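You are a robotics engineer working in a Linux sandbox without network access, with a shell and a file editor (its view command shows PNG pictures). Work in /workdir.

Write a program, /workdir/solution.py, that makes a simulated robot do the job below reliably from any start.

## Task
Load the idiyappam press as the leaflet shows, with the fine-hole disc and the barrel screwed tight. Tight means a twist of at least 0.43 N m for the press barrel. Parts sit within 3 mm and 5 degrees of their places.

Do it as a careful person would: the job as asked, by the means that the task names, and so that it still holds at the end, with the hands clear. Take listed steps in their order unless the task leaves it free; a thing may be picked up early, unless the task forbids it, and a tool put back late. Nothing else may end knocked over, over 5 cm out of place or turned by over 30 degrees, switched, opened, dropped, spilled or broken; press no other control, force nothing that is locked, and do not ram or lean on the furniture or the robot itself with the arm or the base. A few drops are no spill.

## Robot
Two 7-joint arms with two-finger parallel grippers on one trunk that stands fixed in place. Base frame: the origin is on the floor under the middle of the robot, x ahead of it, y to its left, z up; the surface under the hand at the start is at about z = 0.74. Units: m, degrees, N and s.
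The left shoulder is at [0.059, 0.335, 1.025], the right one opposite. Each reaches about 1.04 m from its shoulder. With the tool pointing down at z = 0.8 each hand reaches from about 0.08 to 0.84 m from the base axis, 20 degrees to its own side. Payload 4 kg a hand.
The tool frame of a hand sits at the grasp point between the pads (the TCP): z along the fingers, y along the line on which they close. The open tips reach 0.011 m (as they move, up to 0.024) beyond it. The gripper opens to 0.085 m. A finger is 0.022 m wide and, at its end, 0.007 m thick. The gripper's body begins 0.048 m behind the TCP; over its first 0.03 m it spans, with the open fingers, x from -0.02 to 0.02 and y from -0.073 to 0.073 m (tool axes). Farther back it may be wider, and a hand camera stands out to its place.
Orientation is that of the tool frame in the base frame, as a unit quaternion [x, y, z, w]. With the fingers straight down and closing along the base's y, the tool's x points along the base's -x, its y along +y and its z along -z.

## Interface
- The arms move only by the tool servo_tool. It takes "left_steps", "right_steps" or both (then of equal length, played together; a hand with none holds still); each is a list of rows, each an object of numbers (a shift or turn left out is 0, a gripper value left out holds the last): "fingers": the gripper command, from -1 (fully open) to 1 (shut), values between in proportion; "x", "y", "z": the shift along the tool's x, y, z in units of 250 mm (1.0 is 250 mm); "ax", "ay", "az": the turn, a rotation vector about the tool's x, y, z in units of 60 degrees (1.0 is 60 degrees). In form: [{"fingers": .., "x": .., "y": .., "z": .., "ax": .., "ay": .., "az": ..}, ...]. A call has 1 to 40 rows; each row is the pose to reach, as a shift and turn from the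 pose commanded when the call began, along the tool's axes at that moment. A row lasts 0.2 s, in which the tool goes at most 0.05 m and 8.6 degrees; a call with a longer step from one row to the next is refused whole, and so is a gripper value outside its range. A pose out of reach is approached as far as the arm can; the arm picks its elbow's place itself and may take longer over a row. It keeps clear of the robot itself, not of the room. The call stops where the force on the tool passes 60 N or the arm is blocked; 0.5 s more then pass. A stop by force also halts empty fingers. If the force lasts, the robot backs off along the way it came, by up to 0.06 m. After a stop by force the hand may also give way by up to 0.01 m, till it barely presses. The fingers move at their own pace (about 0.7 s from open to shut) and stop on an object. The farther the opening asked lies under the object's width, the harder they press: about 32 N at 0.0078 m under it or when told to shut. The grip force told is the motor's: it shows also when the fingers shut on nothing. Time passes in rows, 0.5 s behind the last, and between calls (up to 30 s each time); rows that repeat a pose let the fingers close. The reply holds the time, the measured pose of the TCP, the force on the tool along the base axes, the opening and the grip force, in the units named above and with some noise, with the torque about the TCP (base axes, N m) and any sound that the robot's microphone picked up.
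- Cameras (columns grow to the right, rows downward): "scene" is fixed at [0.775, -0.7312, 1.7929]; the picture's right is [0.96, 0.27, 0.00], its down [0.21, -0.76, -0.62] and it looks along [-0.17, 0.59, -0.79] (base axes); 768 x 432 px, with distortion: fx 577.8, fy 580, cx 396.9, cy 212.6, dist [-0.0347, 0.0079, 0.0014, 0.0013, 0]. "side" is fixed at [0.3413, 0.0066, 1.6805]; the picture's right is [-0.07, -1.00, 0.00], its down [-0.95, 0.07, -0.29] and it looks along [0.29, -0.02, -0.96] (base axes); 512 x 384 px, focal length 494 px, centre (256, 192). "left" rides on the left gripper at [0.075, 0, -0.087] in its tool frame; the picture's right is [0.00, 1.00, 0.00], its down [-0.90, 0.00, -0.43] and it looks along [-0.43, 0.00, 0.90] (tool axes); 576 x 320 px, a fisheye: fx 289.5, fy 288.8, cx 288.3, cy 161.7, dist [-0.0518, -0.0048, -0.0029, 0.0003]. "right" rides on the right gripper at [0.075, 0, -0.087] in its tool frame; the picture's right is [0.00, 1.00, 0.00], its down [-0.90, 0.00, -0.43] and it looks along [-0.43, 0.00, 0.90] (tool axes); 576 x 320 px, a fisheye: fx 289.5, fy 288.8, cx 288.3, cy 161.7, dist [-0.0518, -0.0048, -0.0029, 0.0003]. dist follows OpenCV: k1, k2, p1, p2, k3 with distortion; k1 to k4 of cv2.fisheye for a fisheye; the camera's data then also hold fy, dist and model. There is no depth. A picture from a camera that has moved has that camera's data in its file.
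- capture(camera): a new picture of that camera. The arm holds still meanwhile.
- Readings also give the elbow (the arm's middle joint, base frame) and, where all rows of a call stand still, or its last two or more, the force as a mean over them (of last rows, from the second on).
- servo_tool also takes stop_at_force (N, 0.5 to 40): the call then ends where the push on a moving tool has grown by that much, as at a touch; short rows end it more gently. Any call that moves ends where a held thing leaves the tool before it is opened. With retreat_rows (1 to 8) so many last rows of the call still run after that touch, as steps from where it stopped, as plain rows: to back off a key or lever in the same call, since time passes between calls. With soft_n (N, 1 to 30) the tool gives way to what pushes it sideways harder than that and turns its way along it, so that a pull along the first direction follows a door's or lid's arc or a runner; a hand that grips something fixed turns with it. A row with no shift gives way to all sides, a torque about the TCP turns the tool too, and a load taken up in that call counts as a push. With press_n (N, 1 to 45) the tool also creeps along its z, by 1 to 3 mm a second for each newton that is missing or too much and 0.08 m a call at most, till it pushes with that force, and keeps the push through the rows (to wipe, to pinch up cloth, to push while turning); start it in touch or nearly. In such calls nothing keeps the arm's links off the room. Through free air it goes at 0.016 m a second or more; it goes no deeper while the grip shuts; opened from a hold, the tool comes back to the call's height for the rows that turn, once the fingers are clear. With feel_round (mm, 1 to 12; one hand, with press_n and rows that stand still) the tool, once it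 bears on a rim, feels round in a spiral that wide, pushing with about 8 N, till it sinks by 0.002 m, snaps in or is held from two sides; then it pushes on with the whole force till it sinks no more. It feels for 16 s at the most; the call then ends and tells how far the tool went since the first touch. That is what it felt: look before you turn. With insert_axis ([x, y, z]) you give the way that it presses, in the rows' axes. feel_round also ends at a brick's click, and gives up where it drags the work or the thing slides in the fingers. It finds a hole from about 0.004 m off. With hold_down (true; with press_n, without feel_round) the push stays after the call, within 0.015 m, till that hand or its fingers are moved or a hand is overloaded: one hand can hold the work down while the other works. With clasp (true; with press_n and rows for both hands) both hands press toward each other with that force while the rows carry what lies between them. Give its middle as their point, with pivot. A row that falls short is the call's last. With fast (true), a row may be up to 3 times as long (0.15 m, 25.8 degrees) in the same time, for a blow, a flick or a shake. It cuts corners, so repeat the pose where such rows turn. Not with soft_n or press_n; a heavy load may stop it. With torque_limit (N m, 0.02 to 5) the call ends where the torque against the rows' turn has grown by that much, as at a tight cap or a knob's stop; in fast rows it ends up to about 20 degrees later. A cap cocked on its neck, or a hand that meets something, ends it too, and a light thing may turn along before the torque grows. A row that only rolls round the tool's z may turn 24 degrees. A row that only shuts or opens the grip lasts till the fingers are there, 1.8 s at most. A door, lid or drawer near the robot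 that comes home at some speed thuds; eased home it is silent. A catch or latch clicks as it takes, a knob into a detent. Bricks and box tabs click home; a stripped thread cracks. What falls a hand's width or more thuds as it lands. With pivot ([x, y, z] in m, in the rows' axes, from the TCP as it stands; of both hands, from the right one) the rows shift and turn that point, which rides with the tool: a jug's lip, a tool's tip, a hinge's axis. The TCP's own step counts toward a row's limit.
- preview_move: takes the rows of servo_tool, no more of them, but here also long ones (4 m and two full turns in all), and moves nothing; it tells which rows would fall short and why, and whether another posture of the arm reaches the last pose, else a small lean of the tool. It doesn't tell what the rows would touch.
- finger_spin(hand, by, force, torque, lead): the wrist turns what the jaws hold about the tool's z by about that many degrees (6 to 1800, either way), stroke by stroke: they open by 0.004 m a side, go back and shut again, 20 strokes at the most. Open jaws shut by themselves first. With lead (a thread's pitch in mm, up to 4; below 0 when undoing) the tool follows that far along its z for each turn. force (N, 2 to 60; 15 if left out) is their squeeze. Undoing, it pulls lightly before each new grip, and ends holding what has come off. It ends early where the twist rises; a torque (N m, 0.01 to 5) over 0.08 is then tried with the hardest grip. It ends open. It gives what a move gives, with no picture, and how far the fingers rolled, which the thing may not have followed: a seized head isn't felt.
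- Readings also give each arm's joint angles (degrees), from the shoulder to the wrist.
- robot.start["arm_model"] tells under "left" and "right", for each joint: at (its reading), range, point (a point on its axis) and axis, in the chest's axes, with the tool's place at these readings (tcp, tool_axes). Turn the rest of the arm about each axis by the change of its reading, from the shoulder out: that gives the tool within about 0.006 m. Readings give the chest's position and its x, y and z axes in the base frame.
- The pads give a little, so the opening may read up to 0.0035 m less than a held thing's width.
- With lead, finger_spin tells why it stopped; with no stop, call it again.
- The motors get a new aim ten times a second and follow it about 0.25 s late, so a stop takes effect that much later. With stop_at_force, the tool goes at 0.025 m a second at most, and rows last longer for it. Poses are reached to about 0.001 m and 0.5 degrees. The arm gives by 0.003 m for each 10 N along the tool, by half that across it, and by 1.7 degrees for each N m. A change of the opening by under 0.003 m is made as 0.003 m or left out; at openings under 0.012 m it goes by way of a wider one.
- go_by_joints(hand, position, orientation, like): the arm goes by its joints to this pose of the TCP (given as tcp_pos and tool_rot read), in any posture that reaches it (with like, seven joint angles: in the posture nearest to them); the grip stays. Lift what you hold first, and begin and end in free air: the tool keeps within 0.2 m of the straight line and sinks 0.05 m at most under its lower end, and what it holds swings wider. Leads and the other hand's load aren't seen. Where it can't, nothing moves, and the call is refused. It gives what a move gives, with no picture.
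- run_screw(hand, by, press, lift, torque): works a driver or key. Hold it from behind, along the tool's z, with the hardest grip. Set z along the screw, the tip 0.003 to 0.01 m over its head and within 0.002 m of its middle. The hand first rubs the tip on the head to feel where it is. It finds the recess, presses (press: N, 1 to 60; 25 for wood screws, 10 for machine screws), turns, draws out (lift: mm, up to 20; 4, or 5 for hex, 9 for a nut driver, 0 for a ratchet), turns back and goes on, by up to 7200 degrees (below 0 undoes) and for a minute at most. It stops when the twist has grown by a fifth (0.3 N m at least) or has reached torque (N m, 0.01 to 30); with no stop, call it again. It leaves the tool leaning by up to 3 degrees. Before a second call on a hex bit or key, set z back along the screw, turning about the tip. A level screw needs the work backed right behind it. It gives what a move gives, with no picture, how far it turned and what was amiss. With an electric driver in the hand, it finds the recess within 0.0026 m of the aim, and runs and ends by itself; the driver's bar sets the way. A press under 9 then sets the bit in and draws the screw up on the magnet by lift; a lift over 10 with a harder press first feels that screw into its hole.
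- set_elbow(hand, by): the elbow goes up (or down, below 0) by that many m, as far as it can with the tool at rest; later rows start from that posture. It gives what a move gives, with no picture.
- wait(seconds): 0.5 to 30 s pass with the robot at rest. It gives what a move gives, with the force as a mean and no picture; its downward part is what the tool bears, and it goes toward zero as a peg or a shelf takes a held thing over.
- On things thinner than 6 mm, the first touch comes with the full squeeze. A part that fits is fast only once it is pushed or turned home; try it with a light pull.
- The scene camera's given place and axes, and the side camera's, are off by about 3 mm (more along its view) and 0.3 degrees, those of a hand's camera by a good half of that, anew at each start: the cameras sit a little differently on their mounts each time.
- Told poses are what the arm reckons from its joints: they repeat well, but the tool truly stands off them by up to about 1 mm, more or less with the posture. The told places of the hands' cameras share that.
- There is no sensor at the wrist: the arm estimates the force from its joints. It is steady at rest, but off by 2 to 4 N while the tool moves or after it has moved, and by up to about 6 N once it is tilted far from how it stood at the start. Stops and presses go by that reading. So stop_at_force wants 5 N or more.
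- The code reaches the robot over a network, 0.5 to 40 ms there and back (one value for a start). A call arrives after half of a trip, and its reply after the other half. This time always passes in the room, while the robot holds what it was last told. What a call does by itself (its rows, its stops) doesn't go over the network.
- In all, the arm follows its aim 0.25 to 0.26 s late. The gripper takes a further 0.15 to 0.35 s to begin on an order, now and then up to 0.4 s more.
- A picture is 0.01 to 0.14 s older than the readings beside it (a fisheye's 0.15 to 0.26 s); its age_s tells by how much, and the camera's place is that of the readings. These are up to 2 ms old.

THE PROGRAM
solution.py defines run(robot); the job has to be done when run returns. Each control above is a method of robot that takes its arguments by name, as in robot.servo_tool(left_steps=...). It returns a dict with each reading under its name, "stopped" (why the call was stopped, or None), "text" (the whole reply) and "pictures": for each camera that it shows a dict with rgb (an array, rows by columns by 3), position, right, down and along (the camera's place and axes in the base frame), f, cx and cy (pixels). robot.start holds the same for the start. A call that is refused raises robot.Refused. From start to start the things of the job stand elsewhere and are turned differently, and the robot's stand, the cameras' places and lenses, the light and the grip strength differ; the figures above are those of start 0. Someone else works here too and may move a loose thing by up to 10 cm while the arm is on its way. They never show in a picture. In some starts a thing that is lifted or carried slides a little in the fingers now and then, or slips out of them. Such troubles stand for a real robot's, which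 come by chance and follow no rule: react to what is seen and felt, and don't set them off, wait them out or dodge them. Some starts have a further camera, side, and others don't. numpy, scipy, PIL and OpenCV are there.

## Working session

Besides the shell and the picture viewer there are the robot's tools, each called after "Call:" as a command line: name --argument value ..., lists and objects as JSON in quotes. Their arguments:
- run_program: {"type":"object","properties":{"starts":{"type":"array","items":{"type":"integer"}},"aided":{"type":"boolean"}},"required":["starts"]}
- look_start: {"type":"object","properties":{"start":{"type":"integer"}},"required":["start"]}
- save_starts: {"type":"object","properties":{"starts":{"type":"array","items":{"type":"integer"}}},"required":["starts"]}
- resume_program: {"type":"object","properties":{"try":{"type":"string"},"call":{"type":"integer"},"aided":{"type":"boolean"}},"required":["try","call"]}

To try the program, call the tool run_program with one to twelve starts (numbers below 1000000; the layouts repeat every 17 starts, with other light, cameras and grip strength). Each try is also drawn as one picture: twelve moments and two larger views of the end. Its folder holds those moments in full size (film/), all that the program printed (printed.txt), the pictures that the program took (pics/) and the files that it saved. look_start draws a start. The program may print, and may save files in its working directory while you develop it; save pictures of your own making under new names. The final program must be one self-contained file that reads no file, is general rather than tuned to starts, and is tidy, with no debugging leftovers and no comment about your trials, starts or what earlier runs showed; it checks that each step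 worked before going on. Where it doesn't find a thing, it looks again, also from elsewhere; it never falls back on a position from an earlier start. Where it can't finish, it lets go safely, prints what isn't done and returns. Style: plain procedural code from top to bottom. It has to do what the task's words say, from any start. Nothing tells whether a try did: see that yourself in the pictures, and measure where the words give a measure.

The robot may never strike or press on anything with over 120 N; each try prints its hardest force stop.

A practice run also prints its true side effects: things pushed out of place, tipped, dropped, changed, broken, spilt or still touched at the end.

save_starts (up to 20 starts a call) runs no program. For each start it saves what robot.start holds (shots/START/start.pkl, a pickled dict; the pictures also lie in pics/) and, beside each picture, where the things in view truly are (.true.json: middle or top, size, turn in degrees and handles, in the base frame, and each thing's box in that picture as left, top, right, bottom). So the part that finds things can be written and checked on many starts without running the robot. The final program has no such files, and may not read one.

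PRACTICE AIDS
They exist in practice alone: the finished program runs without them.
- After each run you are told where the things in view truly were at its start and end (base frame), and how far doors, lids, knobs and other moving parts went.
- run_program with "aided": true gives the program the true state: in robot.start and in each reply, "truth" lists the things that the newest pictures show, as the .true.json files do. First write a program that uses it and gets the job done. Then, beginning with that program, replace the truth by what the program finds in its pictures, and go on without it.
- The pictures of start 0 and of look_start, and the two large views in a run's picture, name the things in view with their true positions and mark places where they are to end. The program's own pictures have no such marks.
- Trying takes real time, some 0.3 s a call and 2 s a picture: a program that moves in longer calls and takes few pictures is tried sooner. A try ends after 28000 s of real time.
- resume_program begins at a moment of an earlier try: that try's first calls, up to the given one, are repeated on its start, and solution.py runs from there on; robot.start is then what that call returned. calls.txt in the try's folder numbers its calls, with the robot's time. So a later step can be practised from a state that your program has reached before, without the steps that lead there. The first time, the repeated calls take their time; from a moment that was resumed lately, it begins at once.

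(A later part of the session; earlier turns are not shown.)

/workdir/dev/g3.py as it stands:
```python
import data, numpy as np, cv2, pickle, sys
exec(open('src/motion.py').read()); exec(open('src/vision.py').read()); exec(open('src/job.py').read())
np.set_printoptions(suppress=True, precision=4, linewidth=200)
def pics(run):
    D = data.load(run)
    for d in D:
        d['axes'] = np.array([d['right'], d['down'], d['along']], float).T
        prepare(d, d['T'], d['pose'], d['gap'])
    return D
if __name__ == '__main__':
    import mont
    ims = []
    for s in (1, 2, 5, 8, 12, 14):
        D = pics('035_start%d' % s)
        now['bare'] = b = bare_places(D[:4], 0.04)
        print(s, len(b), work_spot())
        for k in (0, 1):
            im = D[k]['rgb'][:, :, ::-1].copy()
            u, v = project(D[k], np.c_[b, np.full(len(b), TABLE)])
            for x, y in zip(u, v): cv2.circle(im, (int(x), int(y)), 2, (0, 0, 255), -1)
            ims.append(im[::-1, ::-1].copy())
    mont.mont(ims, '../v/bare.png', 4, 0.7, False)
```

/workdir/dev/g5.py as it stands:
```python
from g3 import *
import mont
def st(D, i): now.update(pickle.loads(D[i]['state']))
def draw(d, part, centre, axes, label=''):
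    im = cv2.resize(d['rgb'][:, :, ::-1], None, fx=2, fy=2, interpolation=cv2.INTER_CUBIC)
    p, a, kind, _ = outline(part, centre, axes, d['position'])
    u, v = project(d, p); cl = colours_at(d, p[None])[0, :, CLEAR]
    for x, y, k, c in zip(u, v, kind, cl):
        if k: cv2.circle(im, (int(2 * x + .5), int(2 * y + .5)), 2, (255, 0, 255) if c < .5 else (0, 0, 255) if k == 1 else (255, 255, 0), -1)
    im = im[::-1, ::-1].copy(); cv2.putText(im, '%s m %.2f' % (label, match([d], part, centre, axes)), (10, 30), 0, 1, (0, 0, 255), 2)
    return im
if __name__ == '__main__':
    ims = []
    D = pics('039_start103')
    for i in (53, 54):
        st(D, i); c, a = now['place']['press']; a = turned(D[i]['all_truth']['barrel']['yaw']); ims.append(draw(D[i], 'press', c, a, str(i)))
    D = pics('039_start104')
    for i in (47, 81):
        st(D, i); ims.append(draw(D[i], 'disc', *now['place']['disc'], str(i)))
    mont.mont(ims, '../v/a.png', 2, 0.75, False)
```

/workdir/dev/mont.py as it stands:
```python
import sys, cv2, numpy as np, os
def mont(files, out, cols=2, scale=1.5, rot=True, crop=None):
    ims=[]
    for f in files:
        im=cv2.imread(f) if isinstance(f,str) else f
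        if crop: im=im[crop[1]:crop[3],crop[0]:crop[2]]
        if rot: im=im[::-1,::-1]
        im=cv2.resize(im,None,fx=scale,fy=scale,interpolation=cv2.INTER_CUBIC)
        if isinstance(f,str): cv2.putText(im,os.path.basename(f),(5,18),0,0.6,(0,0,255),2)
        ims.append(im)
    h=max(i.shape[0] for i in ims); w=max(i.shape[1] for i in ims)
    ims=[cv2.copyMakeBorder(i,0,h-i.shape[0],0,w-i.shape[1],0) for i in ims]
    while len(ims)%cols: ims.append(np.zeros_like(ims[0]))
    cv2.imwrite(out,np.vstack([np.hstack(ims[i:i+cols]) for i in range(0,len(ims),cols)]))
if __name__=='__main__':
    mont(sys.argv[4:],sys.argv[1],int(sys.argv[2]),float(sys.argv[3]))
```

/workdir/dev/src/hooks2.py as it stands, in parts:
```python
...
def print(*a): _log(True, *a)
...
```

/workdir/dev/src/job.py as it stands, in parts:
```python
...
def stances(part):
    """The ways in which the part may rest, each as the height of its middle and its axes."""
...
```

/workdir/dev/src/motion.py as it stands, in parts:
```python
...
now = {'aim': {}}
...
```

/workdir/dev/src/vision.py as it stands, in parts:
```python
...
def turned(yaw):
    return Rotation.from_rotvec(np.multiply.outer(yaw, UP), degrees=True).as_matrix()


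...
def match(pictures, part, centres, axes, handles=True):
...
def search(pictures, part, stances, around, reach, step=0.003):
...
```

Call:
run_program --starts '[111,113,114,115,117,118]' --aided true

```text
start 111: the program ran to its end; ended at 483 s after 388 calls; force stops 0; side effects: none; picture: runs/046_start111/film.png
truly, at the start (base frame, m): press ring middle [0.652, 0.045, 0.751], turned -77.0 degrees; fine-hole disc middle [0.608, 0.253, 0.757], turned -86.0 degrees; dough roll middle [0.612, -0.15, 0.77], turned -102.0 degrees; press plunger middle [0.702, -0.209, 0.795], turned -102.0 degrees; press barrel middle [0.712, 0.261, 0.791], turned -86.0 degrees; star disc middle [0.602, 0.323, 0.757], turned -86.0 degrees; slot disc middle [0.613, 0.183, 0.757], turned -86.0 degrees; blue tray middle [0.662, 0.257, 0.748], turned -86.0 degrees; green tray middle [0.658, -0.2, 0.745], turned -102.0 degrees
truly, at the end (base frame, m): press ring middle [0.449, -0.001, 0.751], turned -74.0 degrees; fine-hole disc middle [0.609, 0.25, 0.757], turned -85.0 degrees; dough roll middle [0.408, -0.139, 0.766], turned 15.0 degrees; press plunger middle [0.429, -0.219, 0.791], turned 17.0 degrees; press barrel middle [0.512, 0.167, 0.787], turned -50.0 degrees; green tray middle [0.66, -0.201, 0.745], turned -101.0 degrees; star disc middle [0.604, 0.319, 0.757], turned -85.0 degrees; blue tray middle [0.664, 0.254, 0.748], turned -85.0 degrees; slot disc middle [0.625, 0.143, 0.75], turned -86.0 degrees
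  28.0 call 18 hunt left ring from pick<set_ring<experiment
!42 l shift_held<carry<set_ring<experiment stopped in row 5 (left hand): the held thing left the tool; the comman []
LOST 11 ring gap 0.0255 {'centre': [0.577, -0.015, 0.751], 'tilt': 0}
  42.5 call 34 put_down left ring from set_ring<experiment
 148.1 call 125 put_down right dough from experiment
== DROPPED [('dough', [0.432, -0.254, 0.759], 62.0, 94)]
 150.9 call 128 hunt right dough from experiment
seen [ 0.4335 -0.2529  0.7601] 90
 236.9 call 184 stand_up right dough from pick<experiment
 256.5 call 193 hunt right dough from pick<experiment
== PICKED [('dough', [0.407, -0.13, 0.798], 16.0, 179)] 285
 285.1 call 221 put_down right dough from experiment
 328.8 call 261 put_down left barrel from experiment
== DROPPED [('barrel', [0.618, 0.178, 0.794], -50.0, 8)]
 331.4 call 264 hunt left barrel from experiment
seen [0.6183 0.183  0.7875] 0
== PICKED [('barrel', [0.619, 0.182, 0.822], -50.0, 10)] 357
 356.7 call 283 put_down left barrel from experiment
 408.4 call 333 put_down right plunger from experiment
== DROPPED [('plunger', [0.524, -0.109, 0.767], -113.0, 83)]
 411.4 call 336 hunt right plunger from experiment
seen [ 0.5233 -0.1107  0.7631] 90
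 431.2 call 350 stand_up right plunger from pick<experiment
 451.3 call 360 hunt right plunger from pick<experiment
HELD 96 plunger False [ 0.4403 -0.2178  0.7888] err [-0.7  0.2 -2.2] foot err [-1.2  0.4] yaw err 0.0 tilt 0.6/0 m 0.95 off [ 1.1  0.  67.3]
== PICKED [('plunger', [0.44, -0.218, 0.791], 17.0, 0)] 472
 472.4 call 378 put_down right plunger from experiment
END 483 s, 388 calls, 100 pictures

start 113: the program ran to its end; ended at 429 s after 346 calls; force stops 0; side effects: none; picture: runs/046_start113/film.png
truly, at the start (base frame, m): press ring middle [0.661, -0.079, 0.751], turned -104.0 degrees; fine-hole disc middle [0.6, 0.117, 0.757], turned -77.0 degrees; dough roll middle [0.607, -0.247, 0.77], turned -89.0 degrees; press plunger middle [0.708, -0.285, 0.795], turned -89.0 degrees; press barrel middle [0.702, 0.141, 0.791], turned -77.0 degrees; star disc middle [0.584, 0.185, 0.757], turned -77.0 degrees; slot disc middle [0.616, 0.049, 0.757], turned -77.0 degrees; blue tray middle [0.653, 0.129, 0.748], turned -77.0 degrees; green tray middle [0.663, -0.286, 0.745], turned -89.0 degrees
truly, at the end (base frame, m): press ring middle [0.45, 0.001, 0.751], turned -105.0 degrees; fine-hole disc middle [0.58, 0.124, 0.753], turned -83.0 degrees; dough roll middle [0.409, -0.139, 0.766], turned 159.0 degrees; press plunger middle [0.449, -0.218, 0.791], turned 15.0 degrees; press barrel middle [0.515, 0.132, 0.787], turned 8.0 degrees; green tray middle [0.662, -0.285, 0.745], turned -88.0 degrees; star disc middle [0.591, 0.187, 0.757], turned -78.0 degrees; slot disc middle [0.62, 0.05, 0.757], turned -78.0 degrees; blue tray middle [0.66, 0.13, 0.748], turned -78.0 degrees
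 128.6 call 107 put_down right dough from experiment
== DROPPED [('dough', [0.471, -0.148, 0.759], -173.0, 86)]
 131.5 call 110 hunt right dough from experiment
seen [ 0.4718 -0.1491  0.7608] 90
 161.1 call 135 stand_up right dough from pick<experiment
 181.2 call 145 hunt right dough from pick<experiment
== PICKED [('dough', [0.408, -0.13, 0.796], 160.0, 180)] 210
 210.2 call 173 put_down right dough from experiment
 260.4 call 216 put_down left barrel from experiment
== DROPPED [('barrel', [0.556, 0.126, 0.8], 8.0, 8)]
 263.1 call 219 hunt left barrel from experiment
seen [0.554  0.1266 0.7918] 0
== PICKED [('barrel', [0.559, 0.129, 0.818], 8.0, 0)] 291
 291.4 call 239 put_down left barrel from experiment
HELD 64 barrel False [0.5158 0.1318 0.7874] err [ 0.8  0.8 -0.6] foot err [1.  1.1] yaw err -0.3 tilt 0.5/0 m 0.86 off [-7.2  0.4 59.6]
 342.5 call 287 put_down right plunger from experiment
== DROPPED [('plunger', [0.523, -0.191, 0.761], 167.0, 90)]
 345.2 call 290 hunt right plunger from experiment
seen [ 0.5274 -0.1904  0.7541] 90
 371.8 call 306 stand_up right plunger from pick<experiment
 396.3 call 318 hunt right plunger from pick<experiment
== PICKED [('plunger', [0.44, -0.216, 0.821], 15.0, 0)] 418
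 417.7 call 336 put_down right plunger from experiment
END 429 s, 346 calls, 90 pictures

start 114: the program ran to its end; ended at 458 s after 340 calls; force stops 0; side effects: none; picture: runs/046_start114/film.png
truly, at the start (base frame, m): press ring middle [0.665, -0.065, 0.751], turned -92.0 degrees; fine-hole disc middle [0.602, 0.174, 0.757], turned -103.0 degrees; dough roll middle [0.582, -0.245, 0.77], turned -74.0 degrees; press plunger middle [0.689, -0.255, 0.795], turned -74.0 degrees; press barrel middle [0.705, 0.151, 0.791], turned -103.0 degrees; slot disc middle [0.587, 0.106, 0.757], turned -103.0 degrees; star disc middle [0.618, 0.243, 0.757], turned -103.0 degrees; blue tray middle [0.656, 0.162, 0.748], turned -103.0 degrees; green tray middle [0.646, -0.268, 0.745], turned -74.0 degrees
truly, at the end (base frame, m): press ring middle [0.45, 0.0, 0.751], turned -92.0 degrees; fine-hole disc middle [0.604, 0.174, 0.757], turned -103.0 degrees; dough roll middle [0.408, -0.137, 0.766], turned 142.0 degrees; press plunger middle [0.45, -0.219, 0.791], turned 1.0 degrees; press barrel middle [0.412, 0.144, 0.787], turned -36.0 degrees; green tray middle [0.639, -0.255, 0.745], turned -75.0 degrees; star disc middle [0.62, 0.243, 0.757], turned -103.0 degrees; slot disc middle [0.589, 0.106, 0.757], turned -103.0 degrees; blue tray middle [0.658, 0.162, 0.748], turned -103.0 degrees
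 127.7 call 103 put_down right dough from experiment
== DROPPED [('dough', [0.571, -0.235, 0.763], -138.0, 94)]
 130.3 call 106 hunt right dough from experiment
seen [ 0.5726 -0.235   0.7616] 90
 155.0 call 128 stand_up right dough from pick<experiment
 175.0 call 138 hunt right dough from pick<experiment
== PICKED [('dough', [0.408, -0.137, 0.796], 142.0, 179)] 203
 203.2 call 166 put_down right dough from experiment
 258.9 call 217 put_down left barrel from experiment
== DROPPED [('barrel', [0.498, 0.184, 0.765], 37.0, 90)]
 261.7 call 220 hunt left barrel from experiment
seen [0.4974 0.1852 0.7685] 90
 289.6 call 235 stand_up left barrel from pick<experiment
 310.2 call 246 hunt left barrel from pick<experiment
== FAILED barrel the barrel is not to be found
 379.9 call 284 put_down right plunger from experiment
== DROPPED [('plunger', [0.632, -0.201, 0.765], -142.0, 90)]
 382.6 call 287 hunt right plunger from experiment
seen [ 0.6355 -0.1976  0.7605] 90
 404.1 call 301 stand_up right plunger from pick<experiment
 424.7 call 311 hunt right plunger from pick<experiment
== PICKED [('plunger', [0.442, -0.223, 0.822], 1.0, 1)] 446
 446.1 call 329 put_down right plunger from experiment
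END 458 s, 340 calls, 87 pictures

start 115: the program ran to its end; ended at 472 s after 361 calls; force stops 0; side effects: none; picture: runs/046_start115/film.png
truly, at the start (base frame, m): press ring middle [0.633, -0.03, 0.751], turned -75.0 degrees; fine-hole disc middle [0.604, 0.21, 0.757], turned -94.0 degrees; dough roll middle [0.607, -0.187, 0.77], turned -99.0 degrees; press plunger middle [0.699, -0.242, 0.795], turned -99.0 degrees; press barrel middle [0.709, 0.202, 0.791], turned -94.0 degrees; star disc middle [0.61, 0.28, 0.757], turned -94.0 degrees; slot disc middle [0.599, 0.14, 0.757], turned -94.0 degrees; blue tray middle [0.659, 0.206, 0.748], turned -94.0 degrees; green tray middle [0.655, -0.235, 0.745], turned -99.0 degrees
truly, at the end (base frame, m): press ring middle [0.451, 0.0, 0.751], turned -71.0 degrees; fine-hole disc middle [0.604, 0.21, 0.757], turned -94.0 degrees; dough roll middle [0.407, -0.137, 0.766], turned 159.0 degrees; press plunger middle [0.432, -0.222, 0.791], turned 19.0 degrees; press barrel middle [0.41, 0.2, 0.787], turned 151.0 degrees; green tray middle [0.659, -0.236, 0.745], turned -100.0 degrees; star disc middle [0.61, 0.28, 0.757], turned -94.0 degrees; slot disc middle [0.594, 0.139, 0.757], turned -98.0 degrees; blue tray middle [0.659, 0.206, 0.748], turned -94.0 degrees
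 144.6 call 113 put_down right dough from experiment
== DROPPED [('dough', [0.514, -0.161, 0.759], 125.0, 86)]
 147.2 call 116 hunt right dough from experiment
seen [ 0.5113 -0.1617  0.7611] 90
 177.2 call 141 stand_up right dough from pick<experiment
 198.6 call 152 hunt right dough from pick<experiment
== PICKED [('dough', [0.407, -0.137, 0.797], 159.0, 179)] 227
 227.1 call 180 put_down right dough from experiment
 265.1 call 210 put_down left barrel from experiment
== DROPPED [('barrel', [0.7, 0.17, 0.769], -24.0, 90)]
 267.7 call 213 hunt left barrel from experiment
seen [0.6974 0.1704 0.77  ] 90
 296.3 call 230 stand_up left barrel from pick<experiment
!311 l stand_up<pick<experiment  ['the left upper arm leant on something, up to 18 N']
!313 l touch_down<stand_up<pick<experiment stopped in row 10 (left hand): the force on the tool changed by as muc ['the left upper arm leant on something, up to 11 N']
!318 l stand_up<pick<experiment  ['the left upper arm leant on something, up to 30 N']
!319 l stand_up<pick<experiment  ['the left upper arm leant on something, up to 41 N']
!320 l stand_up<pick<experiment  ['the left upper arm leant on something, up to 54 N']
!322 l stand_up<pick<experiment stopped in row 2 (left hand): the arm was blocked (upper arm on someth ['the left upper arm leant on something, up to 64 N']
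 324.4 call 245 hunt left barrel from pick<experiment
== PICKED [('barrel', [0.411, 0.2, 0.818], 151.0, 0)] 342
 342.5 call 261 put_down left barrel from experiment
 384.2 call 299 put_down right plunger from experiment
== DROPPED [('plunger', [0.509, -0.193, 0.761], 139.0, 90)]
 386.8 call 302 hunt right plunger from experiment
seen [ 0.5108 -0.1922  0.7557] 90
 414.4 call 319 stand_up right plunger from pick<experiment
 438.9 call 331 hunt right plunger from pick<experiment
== PICKED [('plunger', [0.44, -0.22, 0.822], 19.0, 0)] 460
 460.3 call 350 put_down right plunger from experiment
END 472 s, 361 calls, 84 pictures

start 117: the program ran to its end; ended at 452 s after 338 calls; force stops 0; side effects: none; picture: runs/046_start117/film.png
truly, at the start (base frame, m): press ring middle [0.684, 0.081, 0.751], turned -100.0 degrees; fine-hole disc middle [0.645, 0.327, 0.757], turned -95.0 degrees; dough roll middle [0.642, -0.075, 0.77], turned -87.0 degrees; press plunger middle [0.744, -0.109, 0.795], turned -87.0 degrees; press barrel middle [0.749, 0.318, 0.791], turned -95.0 degrees; slot disc middle [0.639, 0.257, 0.757], turned -95.0 degrees; star disc middle [0.651, 0.396, 0.757], turned -95.0 degrees; blue tray middle [0.699, 0.322, 0.748], turned -95.0 degrees; green tray middle [0.699, -0.112, 0.745], turned -87.0 degrees
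truly, at the end (base frame, m): press ring middle [0.452, 0.002, 0.751], turned -100.0 degrees; fine-hole disc middle [0.644, 0.326, 0.757], turned -95.0 degrees; dough roll middle [0.412, -0.139, 0.765], turned -146.0 degrees; press plunger middle [0.453, -0.241, 0.791], turned 1.0 degrees; press barrel middle [0.574, 0.211, 0.788], turned -124.0 degrees; green tray middle [0.699, -0.11, 0.745], turned -87.0 degrees; slot disc middle [0.635, 0.255, 0.757], turned -91.0 degrees; star disc middle [0.65, 0.396, 0.757], turned -95.0 degrees; blue tray middle [0.699, 0.321, 0.748], turned -95.0 degrees
 149.1 call 120 put_down right dough from experiment
== DROPPED [('dough', [0.569, -0.12, 0.759], 179.0, 94)]
 151.7 call 123 hunt right dough from experiment
seen [ 0.5684 -0.1207  0.7601] 90
 181.8 call 148 stand_up right dough from pick<experiment
 201.9 call 158 hunt right dough from pick<experiment
== PICKED [('dough', [0.409, -0.131, 0.799], -146.0, 179)] 231
 230.9 call 187 put_down right dough from experiment
!275 l experiment  ['left hand out of reach, approached as far as the arm can: row 5 (row 5: joint 6 at its e
!276 l experiment  ['left hand out of reach, approached as far as the arm can: row 1 (row 1: joint 6 at its e
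!276 l experiment  ['left hand out of reach, approached as far as the arm can: row 1 (row 1: joint 6 at its e
!280 l experiment  ['left hand out of reach, approached as far as the arm can: row 3 (row 3: joint 6 at its e
!281 l experiment  ['left hand out of reach, approached as far as the arm can: row 2 (row 2: joint 6 at its e
!282 l experiment  ['left hand out of reach, approached as far as the arm can: row 2 (row 2: joint 6 at its e
 283.2 call 239 put_down left barrel from experiment
== DROPPED [('barrel', [0.574, 0.211, 0.788], -124.0, 60)]
 286.2 call 242 hunt left barrel from experiment
== FAILED barrel the barrel is not to be found
 376.7 call 283 put_down right plunger from experiment
== DROPPED [('plunger', [0.612, -0.075, 0.77], -94.0, 96)]
 379.5 call 286 hunt right plunger from experiment
seen [ 0.6112 -0.0763  0.7591] 90
 398.9 call 299 stand_up right plunger from pick<experiment
 419.5 call 309 hunt right plunger from pick<experiment
== PICKED [('plunger', [0.444, -0.235, 0.822], 1.0, 0)] 440
 440.0 call 327 put_down right plunger from experiment
END 452 s, 338 calls, 88 pictures

start 118: the program ran to its end; ended at 449 s after 342 calls; force stops 0; side effects: none; picture: runs/046_start118/film.png
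truly, at the start (base frame, m): press ring middle [0.568, 0.012, 0.751], turned -83.0 degrees; fine-hole disc middle [0.552, 0.23, 0.757], turned -87.0 degrees; dough roll middle [0.564, -0.139, 0.77], turned -93.0 degrees; press plunger middle [0.662, -0.185, 0.795], turned -93.0 degrees; press barrel middle [0.657, 0.236, 0.791], turned -87.0 degrees; slot disc middle [0.556, 0.161, 0.757], turned -87.0 degrees; star disc middle [0.549, 0.3, 0.757], turned -87.0 degrees; green tray middle [0.617, -0.183, 0.745], turned -93.0 degrees; blue tray middle [0.607, 0.233, 0.748], turned -87.0 degrees; leaflet middle [0.854, 0.029, 0.873], turned -92.0 degrees
truly, at the end (base frame, m): press ring middle [0.452, 0.002, 0.751], turned -83.0 degrees; fine-hole disc middle [0.592, 0.238, 0.752], turned -74.0 degrees; dough roll middle [0.409, -0.137, 0.766], turned -111.0 degrees; press plunger middle [0.429, -0.221, 0.791], turned 19.0 degrees; press barrel middle [0.41, 0.139, 0.787], turned 130.0 degrees; green tray middle [0.617, -0.183, 0.745], turned -93.0 degrees; star disc middle [0.555, 0.298, 0.757], turned -83.0 degrees; slot disc middle [0.572, 0.159, 0.757], turned -83.0 degrees; blue tray middle [0.618, 0.235, 0.748], turned -83.0 degrees
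 127.6 call 98 put_down right dough from experiment
== DROPPED [('dough', [0.409, -0.189, 0.759], -160.0, 86)]
 130.5 call 101 hunt right dough from experiment
seen [ 0.4086 -0.1885  0.7614] 90
 156.3 call 123 stand_up right dough from pick<experiment
 176.5 call 133 hunt right dough from pick<experiment
== PICKED [('dough', [0.41, -0.137, 0.797], -110.0, 179)] 206
 205.7 call 161 put_down right dough from experiment
 258.1 call 208 put_down left barrel from experiment
== DROPPED [('barrel', [0.482, 0.16, 0.765], 15.0, 90)]
 260.9 call 211 hunt left barrel from experiment
seen [0.4806 0.1592 0.7633] 90
 289.3 call 227 stand_up left barrel from pick<experiment
 314.8 call 240 hunt left barrel from pick<experiment
== PICKED [('barrel', [0.41, 0.14, 0.819], 130.0, 0)] 335
 335.3 call 257 put_down left barrel from experiment
 372.0 call 287 put_down right plunger from experiment
== DROPPED [('plunger', [0.639, -0.128, 0.765], -142.0, 90)]
 374.9 call 290 hunt right plunger from experiment
seen [ 0.6372 -0.1267  0.7584] 90
 396.2 call 304 stand_up right plunger from pick<experiment
 417.3 call 314 hunt right plunger from pick<experiment
== PICKED [('plunger', [0.44, -0.219, 0.822], 19.0, 0)] 438
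 438.2 call 332 put_down right plunger from experiment
END 449 s, 342 calls, 87 pictures
```

```bash
cd /workdir/dev && for s in 114 115 118; do echo == $s; grep -E " L .*stand_up" ../runs/046_start$s/full.txt | sed -E 's/ err .* F / F /' | cut -c1-200 | tail -13; done; grep -E "^(UN)?SEEN.*barrel" ../runs/046_start114/full.txt | cut -c1-180 | tail -7
```

```text
== 114
   292.1 L stand_up<pick<experiment [0.5035 0.1799 0.9   ] [127.8   0.    0. ] F [-0.7, 0.7, -5.3] Mz 0.13 E [0.23 0.08 1.32] [ 58  45  68  96 -44  71  73]   
   293.7 L travel<stand_up<pick<experiment [0.5035 0.1799 0.9   ] [50.  0.  0.] F [-0.1, 0.7, -6.2] Mz 0.0 E [0.25 0.24 1.39] [ 26  30  11  95  -7  55 117]   
   295.0 L travel<stand_up<pick<experiment [0.41 0.14 0.9 ] [50.  0.  0.] F [0.1, 2.1, -5.9] Mz 0.14 E [0.19 0.24 1.41] [ 35  22   9 109  -4  50 106]   
   296.9 L stand_up<pick<experiment [0.41 0.14 0.88] [ 50.  -28.9 -34.5] F [0.9, 2.0, -5.5] Mz 0.19 E [0.34 0.33 1.33] [  0  43  -3  96 -34  75 146]   
   298.6 L stand_up<pick<experiment [0.41   0.14   0.8225] [ 50.  -51.4 -61.3] F [1.3, 2.4, -4.9] Mz 0.11 E [0.46 0.41 1.15] [-10  73 -10  79 -40  96 155]   
   301.2 L touch_down<stand_up<pick<experiment [0.41   0.14   0.7965] [ 50.  -51.4 -61.3] F [3.4, 3.7, -2.4] Mz -0.08 E [0.46 0.41 1.13] [-10  76 -10  78 -39  94 156] {'stop_at_force': 5} STOP stopped
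   302.3 L touch_down<stand_up<pick<experiment [0.41   0.14   0.7965] [ 50.  -51.4 -61.3] F [3.5, 3.7, -2.4] Mz -0.07 E [0.46 0.41 1.13] [-10  76 -10  78 -39  94 156] {'stop_at_force': 5} STOP stopped
   304.1 L fingers<stand_up<pick<experiment [0.4099 0.1409 0.7987] [ 50.  -51.6 -61.4] F [3.1, 3.5, 0.6] Mz -0.06 E [0.46 0.41 1.13] [-10  76 -10  78 -39  94 156]   
   306.0 L stand_up<pick<experiment [0.4486 0.186  0.8037] [ 50.  -51.4 -61.3] F [1.9, 0.7, -0.3] Mz -0.25 E [0.46 0.44 1.11] [-15  79 -12  67 -34 102 150]   
   308.3 L stand_up<pick<experiment [0.4486 0.186  0.88  ] [ 50.  -28.9 -34.5] F [2.0, 3.9, -1.2] Mz 0.1 E [0.36 0.37 1.32] [ -7  46  -8  88 -28  80 144]   
   310.2 L stand_up<pick<experiment [0.4486 0.186  0.9   ] [50.  0.  0.] F [-2.7, 0.9, -1.2] Mz 0.11 E [0.22 0.27 1.41] [ 24  24   5 105  -2  51 112]   
== 115
   301.2 L travel<stand_up<pick<experiment [0.7013 0.176  0.9   ] [126.2   0.    0. ] F [-1.3, 1.3, -2.5] Mz -0.01 E [0.4  0.25 1.26] [14 56  2 43 -2 81 41]   
   303.0 L travel<stand_up<pick<experiment [0.7013 0.176  0.9   ] [50.  0.  0.] F [-1.1, 0.0, -2.6] Mz 0.01 E [0.43 0.34 1.22] [ -1  64 -52  42  45  87  99]   
   307.1 L travel<stand_up<pick<experiment [0.41 0.2  0.9 ] [50.  0.  0.] F [-1.6, 0.1, -3.3] Mz -0.04 E [0.22 0.34 1.42] [  0  22 -26 112  12  48  97]   
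   309.1 L stand_up<pick<experiment [0.41 0.2  0.88] [ 50.  -28.9 -34.5] F [-1.5, 1.4, -4.8] Mz 0.33 E [0.34 0.47 1.31] [-26  48 -35  95 -11  70 131]   
   310.8 L stand_up<pick<experiment [0.41   0.2    0.8225] [ 50.  -51.4 -61.3] F [-2.3, 1.3, -3.9] Mz 0.53 E [0.42 0.54 1.1 ] [-29  80 -36  77 -16  91 139]   ['the left upper arm leant on something, u
   313.4 L touch_down<stand_up<pick<experiment [0.41   0.2    0.7965] [ 50.  -51.4 -61.3] F [-0.9, 1.0, -4.1] Mz 0.39 E [0.42 0.54 1.09] [-29  82 -35  75 -15  90 140] {'stop_at_force': 5} STOP stopped
   314.4 L touch_down<stand_up<pick<experiment [0.41   0.2    0.7965] [ 50.  -51.4 -61.3] F [-2.3, 0.6, -4.4] Mz 0.41 E [0.42 0.54 1.08] [-29  82 -35  75 -15  90 140] {'stop_at_force': 5} STOP stopped
   316.1 L fingers<stand_up<pick<experiment [0.4107 0.2007 0.7989] [ 50.  -51.5 -61.1] F [-2.6, 0.5, -1.6] Mz 0.47 E [0.42 0.54 1.08] [-29  82 -35  75 -15  90 140]   
   318.1 L stand_up<pick<experiment [0.4486 0.246  0.8039] [ 50.  -51.4 -61.3] F [-1.9, -0.7, -0.8] Mz 0.3 E [0.42 0.54 1.07] [-29  84 -34  63 -14 101 138]   ['the left upper arm leant on something, u
   319.0 L stand_up<pick<experiment [0.4486 0.246  0.8039] [ 50.  -51.4 -61.3] F [-1.2, 0.7, -0.9] Mz 0.42 E [0.42 0.54 1.07] [-29  84 -34  63 -14 101 138]   ['the left upper arm leant on something, u
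   319.9 L stand_up<pick<experiment [0.4486 0.246  0.8039] [ 50.  -51.4 -61.3] F [-2.2, 0.9, -1.2] Mz 0.55 E [0.42 0.54 1.07] [-29  84 -34  63 -14 101 138]   ['the left upper arm leant on something, u
   321.5 L stand_up<pick<experiment [0.4486 0.246  0.88  ] [ 50.  -28.9 -34.5] F [-2.4, 1.6, -1.2] Mz 0.5 E [0.43 0.53 1.08] [-28  84 -32  63 -16 101 140]  STOP stopped in row 2 (left hand): the arm w
   324.4 L stand_up<pick<experiment [0.4486 0.246  0.9   ] [50.  0.  0.] F [-1.4, 0.1, -0.2] Mz -0.01 E [0.23 0.35 1.41] [ -4  24 -21 108  11  50 107]   
== 118
   291.9 L stand_up<pick<experiment [0.4783 0.1654 0.9   ] [285.6   0.    0. ] F [-0.4, -0.3, -5.5] Mz -0.05 E [ 0.22 -0.02  1.2 ] [ 67  65  98 101 -64  93 -69]   
   294.0 L travel<stand_up<pick<experiment [0.4783 0.1654 0.9   ] [165.6   0.    0. ] F [-0.3, -0.1, -3.7] Mz -0.16 E [0.23 0.22 1.4 ] [ 34  28  18  99 -11  54   4]   
   296.1 L travel<stand_up<pick<experiment [0.4783 0.1654 0.9   ] [50.  0.  0.] F [-0.2, -0.7, -3.3] Mz 0.09 E [0.35 0.43 1.32] [-18  47 -68  97  46  69  68]   
   299.8 L travel<stand_up<pick<experiment [0.41 0.14 0.9 ] [50.  0.  0.] F [-0.5, 1.0, -4.3] Mz -0.12 E [0.22 0.29 1.41] [ 16  23 -16 108   8  50  94]   
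   301.7 L stand_up<pick<experiment [0.41 0.14 0.88] [ 50.  -28.9 -34.5] F [0.3, 2.1, -5.5] Mz 0.17 E [0.35 0.42 1.31] [-16  47 -30  96 -18  67 130]   
   303.4 L stand_up<pick<experiment [0.41   0.14   0.8225] [ 50.  -51.4 -61.3] F [0.3, 1.4, -5.1] Mz 0.34 E [0.44 0.49 1.11] [-22  78 -32  79 -24  86 141]   
   306.0 L touch_down<stand_up<pick<experiment [0.41   0.14   0.7965] [ 50.  -51.4 -61.3] F [-0.1, 0.7, -4.9] Mz 0.16 E [0.44 0.49 1.09] [-22  81 -32  77 -22  86 142] {'stop_at_force': 5} STOP stopped
   307.1 L touch_down<stand_up<pick<experiment [0.41   0.14   0.7965] [ 50.  -51.4 -61.3] F [0.3, 0.6, -4.6] Mz 0.32 E [0.44 0.49 1.09] [-22  81 -32  77 -22  86 142] {'stop_at_force': 5} STOP stopped 
   308.7 L fingers<stand_up<pick<experiment [0.41   0.1403 0.8   ] [ 49.6 -51.9 -61.3] F [0.5, 1.0, -1.7] Mz 0.31 E [0.44 0.49 1.09] [-22  81 -32  77 -22  86 142]   
   310.6 L stand_up<pick<experiment [0.4486 0.186  0.805 ] [ 50.  -51.4 -61.3] F [0.2, 0.8, -1.0] Mz 0.11 E [0.44 0.5  1.08] [-23  83 -31  66 -21  96 140]   
   312.9 L stand_up<pick<experiment [0.4486 0.186  0.88  ] [ 50.  -28.9 -34.5] F [0.8, 0.3, -1.7] Mz 0.0 E [0.36 0.44 1.3 ] [-19  50 -29  87 -14  75 131]   
   314.8 L stand_up<pick<experiment [0.4486 0.186  0.9   ] [50.  0.  0.] F [1.7, 1.2, -0.2] Mz 0.08 E [0.24 0.31 1.41] [  8  25 -16 105   9  51 101]   
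SEEN 58 barrel 0.015 [0.4994 0.1846 0.77  ] err [1.4 0.6 5. ] foot err [-27.4  38.4] yaw err 2.3 tilt 90.0/90 m 0.93 find<pick<experiment
SEEN 59 barrel 0.008 [0.4998 0.1846 0.7687] err [1.8 0.6 3.7] foot err [-27.3  38.2] yaw err 2.9 tilt 90.0/90 m 0.73 pick<experiment
UNSEEN 61 barrel 0.14 [0.41   0.14   0.7875] err [-2.  -4.   0.5] foot err [-2. -4.] yaw err 36.0 tilt 0.0/180 m 0.21 hunt<pick<experiment
UNSEEN 62 barrel 0.2 [0.41   0.14   0.7875] err [-2.  -4.   0.5] foot err [-2. -4.] yaw err 36.0 tilt 0.0/180 m 0.25 hunt<pick<experiment
UNSEEN 63 barrel 0.3 [0.41   0.14   0.7875] err [-2.  -4.   0.5] foot err [-2. -4.] yaw err 36.0 tilt 0.0/180 m 0.26 hunt<pick<experiment
UNSEEN 64 barrel 0.4 [0.41   0.14   0.7875] err [-2.  -4.   0.5] foot err [-2. -4.] yaw err 36.0 tilt 0.0/180 m 0.15 hunt<pick<experiment
UNSEEN 65 barrel 0.4 [0.41   0.14   0.7875] err [-2.  -4.   0.5] foot err [-2. -4.] yaw err 36.0 tilt 0.0/180 m 0.26 hunt<pick<experiment
```

```bash
cd /workdir/dev && cat > g11.py <<'EOF'
from g5 import *
D = pics('046_start114'); ims = []
idx = [i for i, d in enumerate(D) if d['tag'].startswith('hunt<pick') and d['hand'] == 'left'][:6]
for i in idx:
    t = D[i]['all_truth']['barrel']
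    ims.append(draw(D[i], 'barrel', np.array(t['centre']), turned(t['yaw']), str(i)))
mont.mont(ims, '../v/a.png', 2, 0.75, False)
EOF
python g11.py
```

```text
(no output)
```

View /workdir/v/a.png

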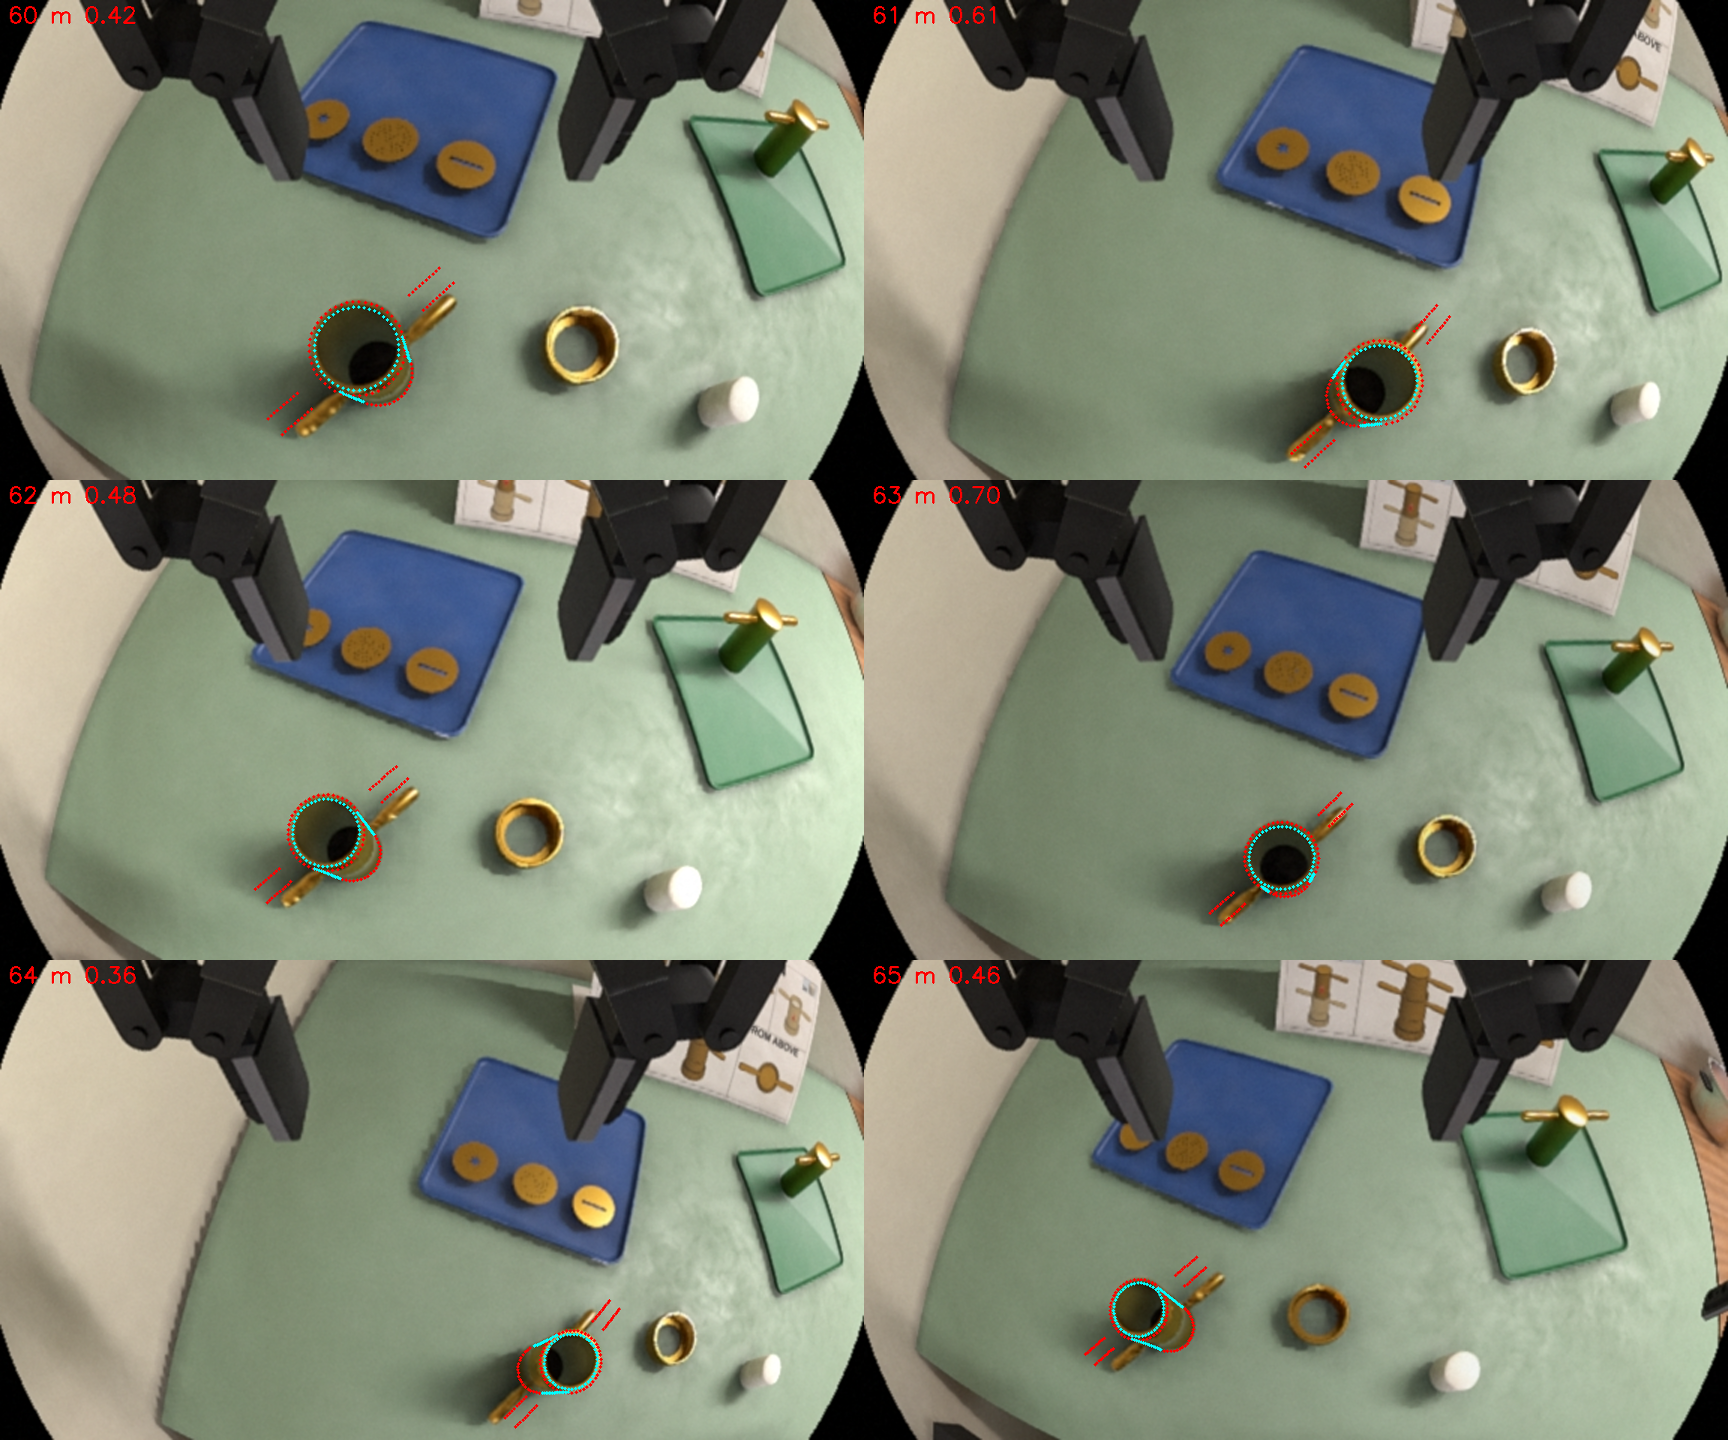

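```bash
cd /workdir/dev && cat > g11.py <<'EOF'
from g5 import *
D = pics('046_start114'); ims = []
st(D, 59)
for i in (56, 57, 58, 59):
    ims.append(draw(D[i], 'barrel', *now['place']['barrel'], str(i)))
mont.mont(ims, '../v/a.png', 2, 0.75, False)
c, a = now['place']['barrel']
print(match(D[56:58], 'barrel', c, a), match(D[56:58], 'barrel', c, a * [1, -1, -1]))
for f in search(D[56:58], 'barrel', stances('barrel'), c, 0.14)[:8]: print(f[0], f[1], f[2][:, 2], f[2][:, 0])
EOF
python g11.py
```

```text
0.5723856372248304 0.5800849927251372
0.7139874751395698 [0.4944 0.1826 0.767 ] [-0.5    0.866  0.   ] [0.7716 0.4455 0.454 ]
0.6004434289020855 [0.5004 0.1886 0.767 ] [ 0.7071 -0.7071  0.    ] [-0.183  -0.183   0.9659]
0.5875565646227101 [0.4944 0.1826 0.767 ] [-0.7071  0.7071  0.    ] [0.2876 0.2876 0.9135]
0.5830904692344836 [0.4944 0.1826 0.767 ] [ 0.5   -0.866  0.   ] [-0.0453 -0.0262  0.9986]
0.5683523440531084 [0.5064 0.1886 0.767 ] [-0.5    0.866  0.   ] [0.7912 0.4568 0.4067]
0.5665078786974596 [0.4974 0.1856 0.767 ] [-0.866  0.5    0.   ] [-0.0262 -0.0453  0.9986]
0.5594104368277271 [0.6084 0.2006 0.767 ] [0. 1. 0.] [-0.5446  0.      0.8387]
0.5462204454554811 [0.5064 0.1886 0.767 ] [ 0.5   -0.866  0.   ] [-0.4717 -0.2723  0.8387]
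```

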